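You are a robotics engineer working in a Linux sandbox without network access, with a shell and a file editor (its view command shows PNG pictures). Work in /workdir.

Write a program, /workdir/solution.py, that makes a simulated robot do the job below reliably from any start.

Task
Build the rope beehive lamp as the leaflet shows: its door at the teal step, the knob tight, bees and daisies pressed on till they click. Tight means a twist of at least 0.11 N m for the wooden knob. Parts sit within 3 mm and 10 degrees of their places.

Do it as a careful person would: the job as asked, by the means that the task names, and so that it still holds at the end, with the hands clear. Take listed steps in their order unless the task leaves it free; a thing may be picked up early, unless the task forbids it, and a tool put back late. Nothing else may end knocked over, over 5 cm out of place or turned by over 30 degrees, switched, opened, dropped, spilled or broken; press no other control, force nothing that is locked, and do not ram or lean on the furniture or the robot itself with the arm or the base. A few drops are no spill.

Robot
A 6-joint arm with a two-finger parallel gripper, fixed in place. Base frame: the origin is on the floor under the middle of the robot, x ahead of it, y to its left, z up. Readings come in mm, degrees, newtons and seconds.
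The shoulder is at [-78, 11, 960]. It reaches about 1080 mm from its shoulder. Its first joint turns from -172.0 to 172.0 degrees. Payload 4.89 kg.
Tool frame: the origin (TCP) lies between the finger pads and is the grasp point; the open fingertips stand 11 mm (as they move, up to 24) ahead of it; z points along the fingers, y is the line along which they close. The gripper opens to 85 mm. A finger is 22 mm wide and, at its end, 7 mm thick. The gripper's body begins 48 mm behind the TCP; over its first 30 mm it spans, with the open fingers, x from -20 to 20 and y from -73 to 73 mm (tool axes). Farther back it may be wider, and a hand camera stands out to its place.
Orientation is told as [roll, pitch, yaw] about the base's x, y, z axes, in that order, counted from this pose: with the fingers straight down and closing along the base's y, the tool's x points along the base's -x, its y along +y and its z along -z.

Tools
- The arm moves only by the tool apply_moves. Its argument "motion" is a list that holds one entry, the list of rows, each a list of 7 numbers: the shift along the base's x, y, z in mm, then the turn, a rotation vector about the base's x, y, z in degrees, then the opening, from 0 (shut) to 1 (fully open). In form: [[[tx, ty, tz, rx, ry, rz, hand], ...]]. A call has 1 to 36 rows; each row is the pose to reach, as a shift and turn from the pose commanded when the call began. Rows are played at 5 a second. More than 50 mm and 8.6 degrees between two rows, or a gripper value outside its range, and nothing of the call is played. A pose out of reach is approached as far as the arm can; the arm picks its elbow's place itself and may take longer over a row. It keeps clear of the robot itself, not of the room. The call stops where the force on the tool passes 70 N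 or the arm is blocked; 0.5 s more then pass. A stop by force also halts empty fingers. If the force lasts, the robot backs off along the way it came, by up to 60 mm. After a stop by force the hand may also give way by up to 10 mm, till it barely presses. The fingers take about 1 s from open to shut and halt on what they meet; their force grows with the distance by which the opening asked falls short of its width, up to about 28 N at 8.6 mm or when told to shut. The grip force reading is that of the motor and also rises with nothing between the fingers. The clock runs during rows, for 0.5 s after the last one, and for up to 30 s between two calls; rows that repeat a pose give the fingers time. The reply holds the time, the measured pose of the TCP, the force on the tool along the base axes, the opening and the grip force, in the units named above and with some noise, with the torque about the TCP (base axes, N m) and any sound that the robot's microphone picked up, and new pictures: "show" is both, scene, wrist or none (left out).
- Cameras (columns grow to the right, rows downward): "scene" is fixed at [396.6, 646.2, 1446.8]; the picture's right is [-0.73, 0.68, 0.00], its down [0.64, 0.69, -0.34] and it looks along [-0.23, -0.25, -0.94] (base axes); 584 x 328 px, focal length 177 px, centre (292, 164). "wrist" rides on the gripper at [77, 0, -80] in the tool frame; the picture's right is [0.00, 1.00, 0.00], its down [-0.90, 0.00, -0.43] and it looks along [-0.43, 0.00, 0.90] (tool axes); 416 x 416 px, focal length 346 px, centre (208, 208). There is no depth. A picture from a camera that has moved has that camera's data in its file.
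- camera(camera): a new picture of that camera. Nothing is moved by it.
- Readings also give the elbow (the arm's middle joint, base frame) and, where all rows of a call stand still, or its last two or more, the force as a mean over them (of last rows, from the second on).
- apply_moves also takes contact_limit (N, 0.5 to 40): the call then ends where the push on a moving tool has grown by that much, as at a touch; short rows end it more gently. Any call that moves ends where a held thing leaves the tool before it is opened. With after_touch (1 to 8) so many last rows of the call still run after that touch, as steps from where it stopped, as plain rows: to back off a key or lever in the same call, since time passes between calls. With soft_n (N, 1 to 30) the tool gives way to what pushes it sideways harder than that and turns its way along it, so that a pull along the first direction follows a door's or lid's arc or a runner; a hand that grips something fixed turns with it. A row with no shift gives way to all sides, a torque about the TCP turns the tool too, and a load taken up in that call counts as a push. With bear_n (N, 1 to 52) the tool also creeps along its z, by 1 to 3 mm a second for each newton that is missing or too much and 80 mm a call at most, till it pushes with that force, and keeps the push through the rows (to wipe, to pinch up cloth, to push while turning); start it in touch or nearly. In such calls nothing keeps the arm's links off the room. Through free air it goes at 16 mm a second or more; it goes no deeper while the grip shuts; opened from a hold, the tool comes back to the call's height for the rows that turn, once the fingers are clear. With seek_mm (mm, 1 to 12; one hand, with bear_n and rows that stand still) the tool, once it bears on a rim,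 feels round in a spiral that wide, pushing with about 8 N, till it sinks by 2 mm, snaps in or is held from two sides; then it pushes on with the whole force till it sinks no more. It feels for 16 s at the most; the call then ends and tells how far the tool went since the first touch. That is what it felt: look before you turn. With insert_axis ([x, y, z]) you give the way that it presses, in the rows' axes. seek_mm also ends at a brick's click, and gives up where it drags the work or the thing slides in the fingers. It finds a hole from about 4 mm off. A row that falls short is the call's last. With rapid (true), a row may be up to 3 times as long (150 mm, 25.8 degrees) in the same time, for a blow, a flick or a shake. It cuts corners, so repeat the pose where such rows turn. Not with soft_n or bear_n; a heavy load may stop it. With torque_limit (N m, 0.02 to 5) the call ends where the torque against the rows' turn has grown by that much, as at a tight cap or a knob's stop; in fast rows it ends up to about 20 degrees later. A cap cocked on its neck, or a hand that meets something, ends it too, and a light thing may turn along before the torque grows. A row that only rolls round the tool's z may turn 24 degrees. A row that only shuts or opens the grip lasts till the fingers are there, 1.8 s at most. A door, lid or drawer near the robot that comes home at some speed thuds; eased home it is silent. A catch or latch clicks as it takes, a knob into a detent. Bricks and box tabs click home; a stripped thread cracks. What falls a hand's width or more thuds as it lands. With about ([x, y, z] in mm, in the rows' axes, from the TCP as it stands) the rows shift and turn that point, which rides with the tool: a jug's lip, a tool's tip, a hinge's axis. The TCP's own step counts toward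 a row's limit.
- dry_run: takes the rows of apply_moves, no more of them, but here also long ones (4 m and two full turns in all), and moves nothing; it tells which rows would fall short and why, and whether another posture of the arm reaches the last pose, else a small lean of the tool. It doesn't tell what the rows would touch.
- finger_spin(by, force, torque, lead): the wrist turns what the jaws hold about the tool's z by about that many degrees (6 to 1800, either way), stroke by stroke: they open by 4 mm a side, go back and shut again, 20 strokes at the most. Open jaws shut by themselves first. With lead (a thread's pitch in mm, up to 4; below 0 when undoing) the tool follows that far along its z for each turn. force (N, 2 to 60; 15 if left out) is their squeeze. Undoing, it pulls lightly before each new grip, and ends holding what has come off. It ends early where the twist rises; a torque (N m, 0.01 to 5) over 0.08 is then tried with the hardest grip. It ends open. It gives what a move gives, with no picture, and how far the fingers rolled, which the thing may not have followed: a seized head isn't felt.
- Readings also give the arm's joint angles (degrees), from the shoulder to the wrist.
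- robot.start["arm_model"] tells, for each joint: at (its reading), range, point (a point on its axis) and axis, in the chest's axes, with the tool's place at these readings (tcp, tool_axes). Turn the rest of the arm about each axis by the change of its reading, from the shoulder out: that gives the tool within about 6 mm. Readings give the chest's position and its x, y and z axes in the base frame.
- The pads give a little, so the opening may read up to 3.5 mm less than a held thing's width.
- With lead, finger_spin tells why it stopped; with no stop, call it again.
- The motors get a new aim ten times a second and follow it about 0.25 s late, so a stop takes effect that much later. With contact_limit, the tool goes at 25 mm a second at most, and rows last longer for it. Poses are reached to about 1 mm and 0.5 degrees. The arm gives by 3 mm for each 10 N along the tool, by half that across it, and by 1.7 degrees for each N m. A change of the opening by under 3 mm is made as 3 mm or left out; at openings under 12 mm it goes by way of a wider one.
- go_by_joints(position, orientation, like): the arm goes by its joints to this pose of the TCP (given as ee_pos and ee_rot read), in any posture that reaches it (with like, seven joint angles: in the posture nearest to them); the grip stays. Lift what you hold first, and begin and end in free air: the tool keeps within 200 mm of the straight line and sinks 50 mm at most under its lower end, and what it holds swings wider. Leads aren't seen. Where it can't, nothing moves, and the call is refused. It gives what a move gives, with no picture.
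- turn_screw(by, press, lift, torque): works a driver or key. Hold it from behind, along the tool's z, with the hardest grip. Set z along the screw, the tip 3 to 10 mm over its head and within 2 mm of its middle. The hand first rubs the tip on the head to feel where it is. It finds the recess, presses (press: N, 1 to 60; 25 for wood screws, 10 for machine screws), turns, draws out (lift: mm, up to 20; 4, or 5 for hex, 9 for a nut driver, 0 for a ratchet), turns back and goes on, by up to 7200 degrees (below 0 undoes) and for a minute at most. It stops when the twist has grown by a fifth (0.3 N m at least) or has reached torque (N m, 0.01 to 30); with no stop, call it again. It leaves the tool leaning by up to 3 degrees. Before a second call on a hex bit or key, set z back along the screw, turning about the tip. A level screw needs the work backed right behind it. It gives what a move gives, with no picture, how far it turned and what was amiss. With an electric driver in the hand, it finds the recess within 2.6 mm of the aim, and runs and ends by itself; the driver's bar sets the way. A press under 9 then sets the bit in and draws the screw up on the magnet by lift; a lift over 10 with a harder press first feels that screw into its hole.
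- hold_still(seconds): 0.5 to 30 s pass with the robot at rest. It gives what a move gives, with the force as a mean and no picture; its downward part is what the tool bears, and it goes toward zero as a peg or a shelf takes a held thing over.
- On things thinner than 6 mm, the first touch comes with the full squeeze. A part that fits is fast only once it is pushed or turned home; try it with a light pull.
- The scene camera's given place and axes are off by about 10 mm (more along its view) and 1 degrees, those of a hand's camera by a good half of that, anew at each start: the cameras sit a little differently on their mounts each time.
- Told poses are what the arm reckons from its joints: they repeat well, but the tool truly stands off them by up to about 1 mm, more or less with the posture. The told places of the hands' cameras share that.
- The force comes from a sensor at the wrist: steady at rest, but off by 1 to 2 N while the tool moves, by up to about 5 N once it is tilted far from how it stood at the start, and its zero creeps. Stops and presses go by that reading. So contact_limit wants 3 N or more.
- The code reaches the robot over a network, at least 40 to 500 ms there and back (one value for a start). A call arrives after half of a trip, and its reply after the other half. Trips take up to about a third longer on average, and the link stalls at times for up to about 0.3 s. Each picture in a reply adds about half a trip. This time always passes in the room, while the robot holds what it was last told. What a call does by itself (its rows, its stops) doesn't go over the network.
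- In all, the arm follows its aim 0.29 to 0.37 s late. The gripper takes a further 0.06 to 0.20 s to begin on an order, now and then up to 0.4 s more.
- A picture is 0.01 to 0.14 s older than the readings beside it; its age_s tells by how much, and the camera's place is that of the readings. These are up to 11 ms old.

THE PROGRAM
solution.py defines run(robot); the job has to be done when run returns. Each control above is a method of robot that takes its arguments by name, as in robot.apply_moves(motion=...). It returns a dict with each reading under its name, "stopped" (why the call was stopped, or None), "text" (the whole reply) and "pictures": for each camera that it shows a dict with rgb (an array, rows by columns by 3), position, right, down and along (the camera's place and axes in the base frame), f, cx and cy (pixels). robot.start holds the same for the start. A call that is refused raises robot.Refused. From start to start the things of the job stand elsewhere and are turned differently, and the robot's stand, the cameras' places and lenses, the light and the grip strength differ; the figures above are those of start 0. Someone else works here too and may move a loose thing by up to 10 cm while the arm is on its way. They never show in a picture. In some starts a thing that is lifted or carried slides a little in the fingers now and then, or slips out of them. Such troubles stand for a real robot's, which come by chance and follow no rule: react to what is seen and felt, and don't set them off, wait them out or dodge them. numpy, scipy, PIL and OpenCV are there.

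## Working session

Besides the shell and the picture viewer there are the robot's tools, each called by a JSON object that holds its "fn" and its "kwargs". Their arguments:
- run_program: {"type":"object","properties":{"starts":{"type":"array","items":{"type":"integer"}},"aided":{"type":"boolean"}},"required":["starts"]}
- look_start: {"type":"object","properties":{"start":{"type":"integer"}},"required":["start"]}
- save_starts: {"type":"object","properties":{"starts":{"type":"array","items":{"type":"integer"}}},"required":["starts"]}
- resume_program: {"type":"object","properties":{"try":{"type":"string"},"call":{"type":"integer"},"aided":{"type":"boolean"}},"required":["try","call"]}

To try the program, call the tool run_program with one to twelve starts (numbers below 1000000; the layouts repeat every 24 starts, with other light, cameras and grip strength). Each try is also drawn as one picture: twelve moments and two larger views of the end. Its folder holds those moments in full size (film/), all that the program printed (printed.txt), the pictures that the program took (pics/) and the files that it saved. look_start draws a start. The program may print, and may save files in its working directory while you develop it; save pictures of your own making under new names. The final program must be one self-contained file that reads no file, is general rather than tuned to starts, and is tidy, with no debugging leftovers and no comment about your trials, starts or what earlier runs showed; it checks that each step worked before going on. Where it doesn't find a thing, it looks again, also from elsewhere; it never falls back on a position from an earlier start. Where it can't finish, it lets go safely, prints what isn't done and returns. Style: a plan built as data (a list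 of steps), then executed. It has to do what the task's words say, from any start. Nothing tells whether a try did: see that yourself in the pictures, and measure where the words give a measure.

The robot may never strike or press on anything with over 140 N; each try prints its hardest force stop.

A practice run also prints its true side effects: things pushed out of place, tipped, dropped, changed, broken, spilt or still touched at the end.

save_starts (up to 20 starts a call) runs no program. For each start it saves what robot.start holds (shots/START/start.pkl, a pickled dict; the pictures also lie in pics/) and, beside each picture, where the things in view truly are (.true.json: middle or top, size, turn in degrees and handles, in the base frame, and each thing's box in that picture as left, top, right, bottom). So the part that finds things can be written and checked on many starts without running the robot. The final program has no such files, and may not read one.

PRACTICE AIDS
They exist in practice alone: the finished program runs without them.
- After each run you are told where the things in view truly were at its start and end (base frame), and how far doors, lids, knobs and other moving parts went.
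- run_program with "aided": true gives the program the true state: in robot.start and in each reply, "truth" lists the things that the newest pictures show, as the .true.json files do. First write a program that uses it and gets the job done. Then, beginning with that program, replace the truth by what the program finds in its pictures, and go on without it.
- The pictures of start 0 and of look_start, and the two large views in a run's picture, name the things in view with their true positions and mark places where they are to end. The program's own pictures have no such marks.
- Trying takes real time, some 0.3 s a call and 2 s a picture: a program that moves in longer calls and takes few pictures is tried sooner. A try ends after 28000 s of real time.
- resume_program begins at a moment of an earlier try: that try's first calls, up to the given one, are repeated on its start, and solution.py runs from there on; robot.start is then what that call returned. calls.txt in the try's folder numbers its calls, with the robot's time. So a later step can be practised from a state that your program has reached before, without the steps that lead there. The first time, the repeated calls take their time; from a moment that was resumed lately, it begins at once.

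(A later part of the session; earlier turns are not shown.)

{"fn": "resume_program", "kwargs": {"try": "039_start20", "call": 252, "aided": true}}

```text
start 20: the program ran to its end; ended at 635 s after 60 calls; force stops 0; side effects: none; picture: runs/041_start20/film.png
truly, at the start (base frame, mm): wood slice base middle [327.0, 681.0, 815.0], turned -45.0 degrees; battery tea light middle [208.0, 596.0, 756.0], turned 88.0 degrees; battery tea light middle [103.0, 588.0, 756.0], turned 81.0 degrees; door rope coil middle [24.0, 824.0, 748.0], turned 135.0 degrees; door rope coil middle [445.0, 295.0, 748.0], turned 68.0 degrees; wide rope coil middle [119.0, 961.0, 748.0], turned -115.0 degrees; broad rope coil middle [610.0, 429.0, 748.0], turned 150.0 degrees; middle rope coil middle [232.0, 847.0, 748.0], turned -15.0 degrees; narrow rope coil middle [426.0, 531.0, 748.0], turned -31.0 degrees; top rope coil middle [106.0, 690.0, 748.0], turned 37.0 degrees; wooden knob middle [529.0, 603.0, 753.0], turned -57.0 degrees; resin bee middle [274.0, 528.0, 747.0], turned 25.0 degrees; resin bee middle [325.0, 438.0, 747.0], turned 90.0 degrees; resin bee middle [344.0, 362.0, 747.0], turned -111.0 degrees; wooden daisy middle [156.0, 551.0, 747.0], turned -60.0 degrees; wooden daisy middle [227.0, 463.0, 747.0], turned 53.0 degrees
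truly, at the end (base frame, mm): wood slice base middle [328.0, 681.0, 815.0], turned -45.0 degrees; battery tea light middle [306.0, 660.0, 783.0], turned 51.0 degrees; door rope coil middle [329.0, 682.0, 780.0], turned -44.0 degrees; door rope coil middle [329.0, 683.0, 795.0], turned -46.0 degrees; wide rope coil middle [328.0, 681.0, 811.0], turned -45.0 degrees; broad rope coil middle [328.0, 681.0, 826.0], turned 135.0 degrees; middle rope coil middle [328.0, 681.0, 842.0], turned -45.0 degrees; narrow rope coil middle [426.0, 531.0, 748.0], turned -31.0 degrees; top rope coil middle [106.0, 690.0, 748.0], turned 37.0 degrees; wooden knob middle [529.0, 603.0, 753.0], turned -57.0 degrees; resin bee middle [274.0, 528.0, 747.0], turned 25.0 degrees; resin bee middle [325.0, 438.0, 747.0], turned 90.0 degrees; resin bee middle [344.0, 362.0, 747.0], turned -111.0 degrees; wooden daisy middle [241.0, 671.0, 780.0], turned -81.0 degrees; wooden daisy middle [317.0, 595.0, 780.0], turned 136.0 degrees
middle coil (layer 5): resumed
```

```bash
cd /workdir && python3 dev/final.py && python3 -c "import solution; print('ok')" && wc -l solution.py
```

```text
1731 lines
ok
1731 solution.py
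```

```bash
cd /workdir && sed -n 1,520p solution.py
```

```text
"""Builds the rope beehive lamp as its leaflet shows.

Lengths are in mm, angles in degrees. A pose is a 4x4 matrix. A part's frame lies in the middle of
its underside. The base's frame lies at the foot of the post, with the teal step towards -y.
"""
from contextlib import suppress
from dataclasses import dataclass
from itertools import product

import cv2
import numpy as np
from scipy import ndimage
from scipy.optimize import least_squares
from scipy.spatial import ConvexHull
from scipy.spatial.transform import Rotation


# ---------------------------------------------------------------- the kit and the plan

BASE_RADIUS, BASE_HEIGHT, WOOD_RADIUS = 108.0, 32.0, 103.9
STEP_Y, STEP_HALF, STEP_HEIGHT = -76.0, (17.0, 10.0), 2.9
POST_HEIGHT, STUD_HEIGHT = 107.0, 117.0
SOCKET_RADIUS, SOCKET_DEPTH = 14.3, 5.0
PIN_HEIGHT = 6.5
COIL_HEIGHT, ROPE_RADIUS, HUB_HALF, HOLE_HALF = 15.5, 8.0, 11.0, 6.45
SOCKETS = [(0.0, 30.0), (0.0, -30.0)]
PEGS = [(-53.56, -68.56), (53.56, -68.56)]
STEMS = [(-86.15, -12.11, 30.0), (86.15, -12.11, 45.0), (66.65, 55.92, 70.0)]
KNOB_TORQUE, THREAD_PITCH = 0.11, 1.0


@dataclass(frozen=True)
class Kind:
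    """A kind of part, and how the fingers take it."""
    name: str
    family: str
    radius: float
    height: float
    width: float        # between the pads
    tips: float         # height of the fingertips over the part's underside
    gape: float         # opening on the way down
    squeeze: float      # opening asked for to grip it
    symmetry: int       # like positions in one turn; 0 for a round part


LIGHT = Kind("tea light", "light", 14, 32, 28, 9.5, 44, 25.5, 0)
DAISY = Kind("daisy", "daisy", 19, 15, 15, 5.0, 30, 12, 10)
BEE = Kind("bee", "bee", 16, 15, 19, 3.0, 32, 15.5, 1)
KNOB = Kind("knob", "knob", 14, 27, 28, 5.0, 44, 24.5, 0)
DOOR = Kind("door coil", "coil", 62, 16, 22, 7.0, 34, 0, 1)
WIDE = Kind("wide coil", "coil", 60, 16, 22, 6.0, 34, 0, 2)
BROAD = Kind("broad coil", "coil", 55, 16, 22, 5.0, 34, 0, 2)
MIDDLE = Kind("middle coil", "coil", 48, 16, 22, 5.0, 32, 0, 2)
NARROW = Kind("narrow coil", "coil", 39, 16, 22, 9.0, 26.5, 0, 2)
TOP = Kind("top coil", "coil", 29, 16, 57, 3.5, 72, 54, 2)
COILS = [DOOR, DOOR, WIDE, BROAD, MIDDLE, NARROW, TOP]


@dataclass(frozen=True)
class Step:
    """One part, the way it is fitted, and its seat in the base's frame."""
    name: str
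    kind: Kind
    action: str
    seat: tuple


PLAN = [
    Step("rear tea light", LIGHT, "set_in", (*SOCKETS[0], -SOCKET_DEPTH)),
    Step("front tea light", LIGHT, "set_in", (*SOCKETS[1], -SOCKET_DEPTH)),
    Step("left daisy", DAISY, "press_on", (*PEGS[0], 0.0)),
    Step("right daisy", DAISY, "press_on", (*PEGS[1], 0.0)),
    *[Step(f"{kind.name} (layer {n + 1})", kind, "set_in", (0.0, 0.0, n * COIL_HEIGHT))
      for n, kind in enumerate(COILS)],
    Step("knob", KNOB, "screw_on", (0.0, 0.0, len(COILS) * COIL_HEIGHT)),
    Step("bee on the short stem", BEE, "press_on", STEMS[0]),
    Step("bee on the middle stem", BEE, "press_on", STEMS[1]),
    Step("bee on the tall stem", BEE, "press_on", STEMS[2]),
]


class Trouble(Exception):
    """Something did not go as planned."""


# ---------------------------------------------------------------- geometry

def pose(position=(0, 0, 0), turn=(0, 0, 0)):
    """The pose with this origin and this rotation vector."""
    result = np.eye(4)
    result[:3, :3] = Rotation.from_rotvec(np.asarray(turn, float), degrees=True).as_matrix()
    result[:3, 3] = position
    return result


def flat(position, yaw=0.0):
    return pose(position, (0, 0, yaw))


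def raised(frame, height):
    return pose((0, 0, height)) @ frame


def inv(frame):
    return np.linalg.inv(frame)


def carry(frame, points):
    return np.asarray(points, float) @ frame[:3, :3].T + frame[:3, 3]


def turn_of(frame):
    return Rotation.from_matrix(frame[:3, :3]).as_rotvec(degrees=True)


def yaw_of(frame):
    return np.degrees(np.arctan2(frame[1, 0], frame[0, 0]))


def tilt_of(frame):
    return np.degrees(np.arccos(np.clip(frame[2, 2], -1, 1)))


def wrap(angle, period=360.0):
    return (angle + period / 2) % period - period / 2


def bearing(vector):
    return np.degrees(np.arctan2(vector[1], vector[0]))


def towards(angle):
    return np.array([np.cos(np.radians(angle)), np.sin(np.radians(angle)), 0.0])


def apart(a, b):
    """The level distance between places."""
    return np.linalg.norm(np.asarray(a)[..., :2] - np.asarray(b)[..., :2], axis=-1)


def gap(a, b):
    """The level distance between the origins of two poses."""
    return apart(a[:3, 3], b[:3, 3])


def hand(position, heading, lean=0.0):
    """A tool pose, fingers down. The camera looks towards `heading`; `lean` swings the tips that way."""
    return flat(position, heading) @ pose(turn=(0, 180 - lean, 0))


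def circle(radius, z=0.0, centre=(0, 0), count=32):
    angles = np.arange(count) * 2 * np.pi / count
    return np.stack([centre[0] + radius * np.cos(angles), centre[1] + radius * np.sin(angles),
                     np.full(count, float(z))], 1)


def oblong(half_x, half_y, z, centre=(0, 0)):
    return np.array([(centre[0] + i * half_x, centre[1] + j * half_y, z)
                     for i, j in ((-1, -1), (1, -1), (1, 1), (-1, 1))], float)


def turned(profile, centre=(0, 0)):
    """Points on the round body with this (radius, height) profile."""
    return np.vstack([circle(radius, z, centre) for radius, z in profile])


# ---------------------------------------------------------------- outlines of the parts

BRIGHT, DARK = (0.33, 0.33, 0.33), (-0.33, -0.33, -0.33)
YELLOW, TEAL, GREEN = (0.5, 0.5, -1.0), (-0.5, 0.0, 0.5), (-1.0, 1.0, 0.0)
RED, NOT_RED, BLUE, NOT_BLUE = (1.0, 0, 0), (-1.0, 0, 0), (0, 0, 1.0), (0, 0, -1.0)


@dataclass
class Outline:
    """An edge in the picture: a level loop, or the silhouette of a convex solid."""
    points: np.ndarray
    colour: tuple       # the mix of red, green and blue that is higher inside than outside; None for any change
    count: int
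    solid: bool = False
    depth: float = 0.0  # of the wall under a loop, whose foot is the edge on the camera's side


def petals(z):
    return np.where(np.arange(20)[:, None] % 2, circle(14.6, z, count=20), circle(19.2, z, count=20))


def wing(side):
    return carry(flat((-1.1, 4.86 * side, 14.9), -27 * side), circle(1) * (7.55, 3.6, 0))


BEE_BODY = turned([(1, 0), (1, 9.9), (0.8, 12.4), (0.47, 14)]) * (15.9, 8.35, 1)
KNOB_PROFILE = np.array([(12.3, 0), (14, 1.8), (14, 15.8), (10, 23.7), (3.6, 27)])
OUTLINES = {
    "light": [Outline(turned([(2.4, 19.2), (3.9, 24), (0.8, 32.2)]), YELLOW, 40, True),
              Outline(circle(14.05, 19.2), BRIGHT, 40)],
    "daisy": [Outline(turned([(7.45, 3.2), (7.45, 11.4), (5.1, 14.9)]), YELLOW, 60, True),
              Outline(petals(3.2), BLUE, 60)],
    "bee": [Outline(BEE_BODY, NOT_BLUE, 50, True), Outline(wing(1), BLUE, 30), Outline(wing(-1), BLUE, 30)],
    "knob": [Outline(turned(KNOB_PROFILE), (0.2, -0.4, -0.6), 80, True)],
    "coil": [Outline(oblong(HUB_HALF, HUB_HALF, COIL_HEIGHT), RED, 48),
             Outline(oblong(HOLE_HALF, HOLE_HALF, COIL_HEIGHT), NOT_RED, 40)],
}


def close_outlines(kind):
    """The outlines of a part in the fingers, whose shade may turn any contrast round."""
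    first, *others = OUTLINES[kind.family]
    if kind is LIGHT:
        body = turned([(12.5, 0), (14, 1.5), (14, 18.7), (13.3, 20)])
        return [first, Outline(circle(13.3, 20), None, 30), Outline(body, None, 60, True)]
    if kind is DAISY:
        return [first, Outline(circle(5.1, 14.9), None, 24), Outline(petals(3.2), None, 100, depth=3.0)]
    outlines = [Outline(outline.points, None, outline.count, outline.solid) for outline in (first, *others)]
    if kind.family == "coil":
        angles = np.radians(np.arange(-60, 61, 20))
        ring = turned(zip(kind.radius - ROPE_RADIUS * (1 - np.cos(angles)), ROPE_RADIUS * (1 + np.sin(angles))))
        outlines.append(Outline(ring, None, 60, True))
    return outlines


BASE_OUTLINES = [
    Outline(circle(WOOD_RADIUS, count=120), BRIGHT, 160),
    Outline(oblong(*STEP_HALF, STEP_HEIGHT, (0, STEP_Y)), TEAL, 48),
    *[Outline(turned([(3.9, 0), (3.9, z)], (x, y)), GREEN, 24, True) for x, y, z in STEMS],
]
SOCKET_OUTLINES = [Outline(circle(SOCKET_RADIUS, 0, centre), DARK, 36) for centre in SOCKETS]
PEG_OUTLINES = [Outline(turned([(1.85, 0), (1.85, 4.5), (0.6, PIN_HEIGHT)], centre), NOT_BLUE, 16, True)
                for centre in PEGS]


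# ---------------------------------------------------------------- pictures

def tip_reach(opening):
    """How far the fingertips stand ahead of the TCP at this opening."""
    return 11 + 0.93 * (np.sqrt(57.15 ** 2 - (opening / 2 - 4.9) ** 2) - 43.0)


def finger_blocks(opening):
    """The pads and links of both fingers as boxes (low corner, high corner) in the tool's frame."""
    tip, inner = tip_reach(opening), opening / 2
    one = [((-11, inner, tip - 38), (11, inner + 8, tip)),
           ((-14, inner + 3, tip - 42), (14, inner + 20, tip - 20)),
           ((-20, inner + 3, tip - 62), (20, inner + 32, tip - 40))]
    other = [((low[0], -high[1], low[2]), (high[0], -low[1], high[2])) for low, high in one]
    return np.array(one + other, float)


def camera_of(picture):
    axes = np.stack([picture["right"], picture["down"], picture["along"]], 1)
    return pose(picture["position"], Rotation.from_matrix(axes).as_rotvec(degrees=True))


class View:
    """A picture with the pose of its camera; for the hand camera, also the tool's."""

    def __init__(self, picture, tool=None, mount=None, opening=None):
        self.rgb = np.array(picture["rgb"], np.float32)
        self.focal = picture["f"]
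        self.centre = np.array([picture["cx"], picture["cy"]]) - 0.5
        self.size = np.array(self.rgb.shape[1::-1])
        self.tool = tool
        self.camera = camera_of(picture) if tool is None else tool @ mount
        self.mask = np.zeros(self.rgb.shape[:2], bool)
        for low, high in finger_blocks(opening) if tool is not None else ():
            corners = [oblong(*(high - low)[:2] / 2, z, (high + low)[:2] / 2) for z in (low[2], high[2])]
            self.hide(carry(tool, np.vstack(corners)))

    def project(self, points):
        local = carry(inv(self.camera), points)
        return self.centre + self.focal * local[..., :2] / np.maximum(local[..., 2:], 1.0)

    def on_level(self, pixels, z):
        """Where the rays of these pixels meet the height z."""
        slopes = (np.asarray(pixels, float) - self.centre) / self.focal
        rays = np.concatenate([slopes, np.ones_like(slopes[..., :1])], -1) @ self.camera[:3, :3].T
        return self.camera[:3, 3] + rays * (z - self.camera[2, 3]) / np.minimum(rays[..., 2:], -1e-3)

    def cover(self, points):
        """The pixels that the convex body with these corners covers."""
        hull = cv2.convexHull(np.clip(self.project(points), -5000, 5000).round().astype(np.int32))
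        return cv2.fillConvexPoly(np.zeros(self.mask.shape, np.uint8), hull, 1) > 0

    def hide(self, points):
        self.mask |= self.cover(points)

    def sees(self, pixels, margin=3):
        inside = ((pixels >= margin) & (pixels < self.size - 1 - margin)).all(-1)
        at = np.clip(pixels, 0, self.size - 1).round().astype(int)
        return inside & ~self.mask[at[..., 1], at[..., 0]]

    def sample(self, pixels, method=cv2.INTER_LINEAR):
        grid = np.asarray(pixels, np.float32).reshape(-1, pixels.shape[-2], 2)
        colours = cv2.remap(self.rgb, grid, None, method, borderMode=cv2.BORDER_REPLICATE)
        return colours.reshape(*pixels.shape[:-1], 3)


def trace(view, outline, frame):
    """Points along an outline as this view sees it, with their pixels and outward normals."""
    corners = outline.points
    pixels = view.project(carry(frame, corners))
    if outline.solid:
        order = cv2.convexHull(pixels.astype(np.float32), returnPoints=False)[:, 0]
        corners, pixels = corners[order], pixels[order]
    sides = np.roll(pixels, -1, 0) - pixels
    lengths = np.linalg.norm(sides, axis=1) + 1e-9
    ends = np.cumsum(lengths)
    along = (np.arange(outline.count) + 0.5) * ends[-1] / outline.count
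    side = np.searchsorted(ends, along)
    back = ((ends[side] - along) / lengths[side])[:, None]
    points = corners[side] * back + np.roll(corners, -1, 0)[side] * (1 - back)
    sense = np.sign(np.sum(pixels[:, 0] * sides[:, 1] - pixels[:, 1] * sides[:, 0]))
    normals = sense * sides[side, ::-1] * (1, -1) / lengths[side, None]
    feet = points - (0, 0, outline.depth)
    tops, bottoms = view.project(carry(frame, points)), view.project(carry(frame, feet))
    facing = ((bottoms - tops) * normals).sum(1, keepdims=True) > 0
    return np.where(facing, feet, points), np.where(facing, bottoms, tops), normals


def find_edges(view, outlines, frame, reach):
    """Looks up to `reach` pixels across the outlines for their edges.

    Gives the outlines' points, the edges' pixels, the normals, and the number of points in view.
    """
    offsets = np.arange(-reach - 1, reach + 1.01, 0.5)
    found, in_view = [], 0
    for outline in outlines:
        points, pixels, normals = trace(view, outline, frame)
        lines = pixels[:, None] + normals[:, None] * offsets[:, None]
        colours = view.sample(lines, cv2.INTER_CUBIC)
        changes = colours[:, :-2] - colours[:, 2:]
        falls = changes @ outline.colour if outline.colour else np.sqrt(np.mean(changes ** 2, -1))
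        peak = (falls[:, 1:-1] * (1 - 0.4 * (offsets[2:-2] / reach) ** 2)).argmax(1) + 1
        before, fall, after = (falls[np.arange(len(peak)), peak + k] for k in (-1, 0, 1))
        shift = np.clip((before - after) / (2 * np.minimum(before - 2 * fall + after, -1e-6)), -1, 1)
        edges = pixels + normals * (offsets[peak + 1] + shift / 2)[:, None]
        seen = view.sees(pixels)
        keep = seen & (fall > max(5.0, 0.25 * np.percentile(fall, 75)))
        in_view += seen.sum()
        found.append((points[keep], edges[keep], normals[keep]))
    return (*(np.vstack(column) for column in zip(*found)), in_view)


ON_TABLE = (20, 20, 0.01, 0.01, 0.01, 20)


def fit(view, outlines, start, slack=ON_TABLE, reaches=(8, 5, 3, 2)):
    """Moves a pose till the outlines lie on the picture's edges.

    `slack` tells how far it may be off, along and about its own axes. Gives the pose and the share
    of the outlines that was confirmed.
    """
    change, frame, share = np.zeros(6), start, 0.0
    stiffness = np.diag(1 / np.square(slack))
    for reach in reaches:
        points, edges, normals, in_view = find_edges(view, outlines, frame, reach)
        if len(points) < 12:
            return start, 0.0
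        for _ in range(5):
            in_camera = inv(view.camera) @ frame
            local = carry(in_camera, points)
            slopes = local[:, :2] / local[:, 2:]
            misses = ((edges - view.centre - view.focal * slopes) * normals).sum(1)
            pull = np.c_[normals, -(normals * slopes).sum(1)] * view.focal / local[:, 2:] @ in_camera[:3, :3]
            jacobian = np.c_[pull, np.radians(np.cross(points, pull))]
            weighted = jacobian.T / (1 + (misses / (reach / 4)) ** 2)
            change += np.linalg.solve(weighted @ jacobian + stiffness, weighted @ misses - stiffness @ change)
            frame = start @ pose(change[:3], change[3:])
        share = (abs(misses) < 0.9).sum() / max(in_view, 40)
    return frame, share


def calibrate(views, mount, base):
    """Finds how the hand camera truly sits on its mount, from several views of the bare base.

    Gives the camera's pose on the tool, the base's pose and the worst view's median miss in pixels.
    """
    outlines = BASE_OUTLINES + SOCKET_OUTLINES
    sightings = []
    for view in views:
        view.camera = view.tool @ mount
        frame, _ = fit(view, outlines, base, (30, 30, 30, 2, 2, 10), (20, 12, 8, 5, 3, 2))
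        sightings.append(find_edges(view, outlines, frame, 2)[:3])

    def misses(values):
        result = []
        for view, (points, edges, normals) in zip(views, sightings):
            view.camera = view.tool @ mount @ pose(values[:3], values[3:6])
            pixels = view.project(carry(flat(values[6:9], values[9]), points))
            result.append(((pixels - edges) * normals).sum(1))
        return result

    guess = np.r_[np.zeros(6), base[:3, 3], yaw_of(base)]
    for scale in (5.0, 0.5):
        guess = least_squares(lambda values: np.concatenate(misses(values)), guess,
                              loss="soft_l1", f_scale=scale).x
    worst = max(np.median(abs(miss)) if len(miss) > 60 else np.inf for miss in misses(guess))
    return mount @ pose(guess[:3], guess[3:6]), flat(guess[6:9], guess[9]), worst


# ---------------------------------------------------------------- finding things

# Colours as multiples of the table's grey.
TABLE, SHADE, WHITE, BLACK = (1.0, 1.0, 1.0), (0.85, 0.85, 0.85), (1.35, 1.35, 1.35), (0.4, 0.38, 0.36)
GOLD, AMBER, WALNUT = (1.35, 1.1, 0.5), (0.9, 0.73, 0.48), (0.56, 0.42, 0.32)
ROPE, BEECH, SLICE, SKY = (1.0, 0.85, 0.58), (1.08, 0.98, 0.8), (1.33, 1.21, 0.97), (0.9, 1.15, 1.25)


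@dataclass(eq=False)
class Part:
    kind: Kind
    frame: np.ndarray
    merit: float = 0.0


class Pattern:
    """Points on and round a thing, each with the colour that it shows."""

    def __init__(self, *patches):
        self.points = np.vstack([points for points, _ in patches]).astype(np.float32)
        self.colours = np.vstack([np.broadcast_to(colour, np.shape(points)) for points, colour in patches])
        self.colours = self.colours.astype(np.float32)

    def likeness(self, view, places, yaw):
        """How well the picture shows the thing at each of these places: 1 at best, 0 for a blank."""
        pixels = view.project(places[:, None] + carry(flat((0, 0, 0), yaw), self.points))
        seen = view.sees(pixels, 1)[..., None].astype(np.float32)
        count = np.maximum(seen.sum(1, keepdims=True), 1)
        contrasts = []
        for colours in (view.sample(pixels), self.colours):
            relative = colours * count / np.maximum((colours * seen).sum(1, keepdims=True), 1e-3) - 1
            contrasts.append((relative - 0.6 * relative.mean(-1, keepdims=True)) * seen)
        shown, expected = contrasts
        scores = 2 * (shown * expected).sum((1, 2)) / ((shown ** 2 + expected ** 2).sum((1, 2)) + 1e-6)
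        return np.where(seen.mean((1, 2)) > 0.8, scores, 0)

    def best(self, view, places, yaws):
        """The best likeness at each place, and the yaw that gives it."""
        scores = np.array([self.likeness(view, places, yaw) for yaw in yaws])
        return scores.max(0), np.asarray(yaws)[scores.argmax(0)]


def mirrored(points):
    return np.vstack([points, np.multiply(points, (1, -1, 1))])


def coil_pattern(kind):
    """A coil's ring, hub and spokes, with the table beside them."""
    middle = kind.radius - ROPE_RADIUS
    ring = np.vstack([circle(middle + side, ROPE_RADIUS, count=32) for side in (-5, 5)])
    door = (kind is DOOR) & (abs(ring[:, 0]) < 14) & (ring[:, 1] < 0)
    inside = circle(middle - 13, ROPE_RADIUS, count=32)
    inside = inside[(abs(inside[:, 1]) > 9) & (middle > 30)]
    spoke = np.array([(x, 0, 15) for x in np.linspace(13, middle - ROPE_RADIUS, kind.radius // 7)])
    rim = np.vstack([oblong(8.8, 8.8, COIL_HEIGHT), circle(8.8, COIL_HEIGHT, count=4)])
    return Pattern((ring[~door], ROPE), (np.vstack([ring[door]] * 3), SHADE), (inside, SHADE),
                   (circle(middle + 13, ROPE_RADIUS, count=32), SHADE), (oblong(3.5, 3.5, 14), BLACK),
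                   (np.vstack([rim, spoke, spoke * (-1, 1, 1)]), BEECH))


PATTERNS = {
    LIGHT: Pattern((circle(10.5, 19.5, count=16), WHITE), (circle(1.2, 24, count=4), AMBER),
                   (circle(20, 19.5, count=16), TABLE)),
    DAISY: Pattern((circle(3.5, 13, count=8), GOLD), (circle(13, 3, count=10), WHITE),
                   (circle(23, 3, count=16), TABLE)),
    KNOB: Pattern((circle(4, 18, count=6), WALNUT), (circle(10, 14, count=12), WALNUT),
                  (circle(24, 12, count=16), SHADE)),
    BEE: Pattern((mirrored([(3.5, 2.8, 15), (1, 4, 15), (-2, 5.3, 15), (-5, 6.5, 15)]), WHITE),
                 (mirrored([(-9.7, 1, 13), (-9.7, 3.5, 12), (9.2, 1, 13), (9.2, 4, 12)]), GOLD),
                 (mirrored([(-14, 1, 11), (13.5, 1, 11), (13, 3, 10), (6.2, 6, 12)]), BLACK),
                 (circle(1, 8, count=12) * (22, 15, 1), TABLE)),
    **{kind: coil_pattern(kind) for kind in COILS},
}
ANY_COIL = Pattern((circle(3, 14, count=6), BLACK), (circle(9.3, COIL_HEIGHT, count=12), BEECH))
BASE_PATTERN = Pattern(
    (np.vstack([oblong(x, 4, STEP_HEIGHT, (0, STEP_Y)) for x in (3, 7, 11)]), SKY),
    (circle(96, count=32), SLICE), (oblong(27, 4, 0, (0, STEP_Y)), SLICE),
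    (circle(72, count=24)[circle(72, count=24)[:, 1] > -60], SLICE), (circle(122, count=32), SHADE))


def grid(middle, half, pitch):
    """Places on a level square round a point."""
    steps = np.arange(-half, half + pitch / 2, pitch)
    return middle + np.stack(np.meshgrid(steps, steps, [0.0]), -1).reshape(-1, 3)


def peaks(places, scores, least, spacing, count):
    """The indices of the best scores whose places lie apart from each other."""
    scores, chosen = scores.copy(), []
    while len(chosen) < count and len(scores) and scores.max() > least:
        chosen.append(scores.argmax())
        scores[np.linalg.norm(places - places[chosen[-1]], axis=1) < spacing] = -np.inf
    return chosen


def identify(view, kinds, place):
    """The part of one of these kinds that stands at about this place, or None."""
    family = kinds[0].family
    yaws = {"coil": (0, 30, 60), "daisy": (0, 12, 24)}.get(family, (0,))
    if family == "bee":
        scores, yaws = PATTERNS[BEE].best(view, grid(place, 3, 1.5), np.arange(0, 360, 15))
        place, yaws = grid(place, 3, 1.5)[scores.argmax()], yaws[scores.argmax()] + np.array([0, 180])
    frame, share = max((fit(view, OUTLINES[family], flat(place, yaw), reaches=(5, 3, 2)) for yaw in yaws),
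                       key=lambda result: result[1])
    yaws = yaw_of(frame) + np.arange(0, 360, 90 if family == "coil" else 360) if kinds[0].symmetry else [0.0]
    guesses = []
    for kind in kinds:
        (likeness,), (yaw,) = PATTERNS[kind].best(view, frame[None, :3, 3], yaws)
        guesses.append(Part(kind, flat(frame[:3, 3], yaw), likeness + share))
    best = max(guesses, key=lambda part: part.merit)
    return best if best.merit > 1.4 else None


def busy_places(view, level, pitch=3.0):
    """The places at this height where the view shows more than the bare table."""
    height = view.camera[2, 3] - level
    places = grid(np.r_[view.camera[:2, 3], level], 1.15 * height, pitch)
    pixels = view.project(places + (0, 0, 10))
    window = np.ones((int(32 * view.focal / height),) * 2)
    busy = cv2.morphologyEx(cv2.blur(view.rgb[..., 2], (3, 3)), cv2.MORPH_GRADIENT, window)
```

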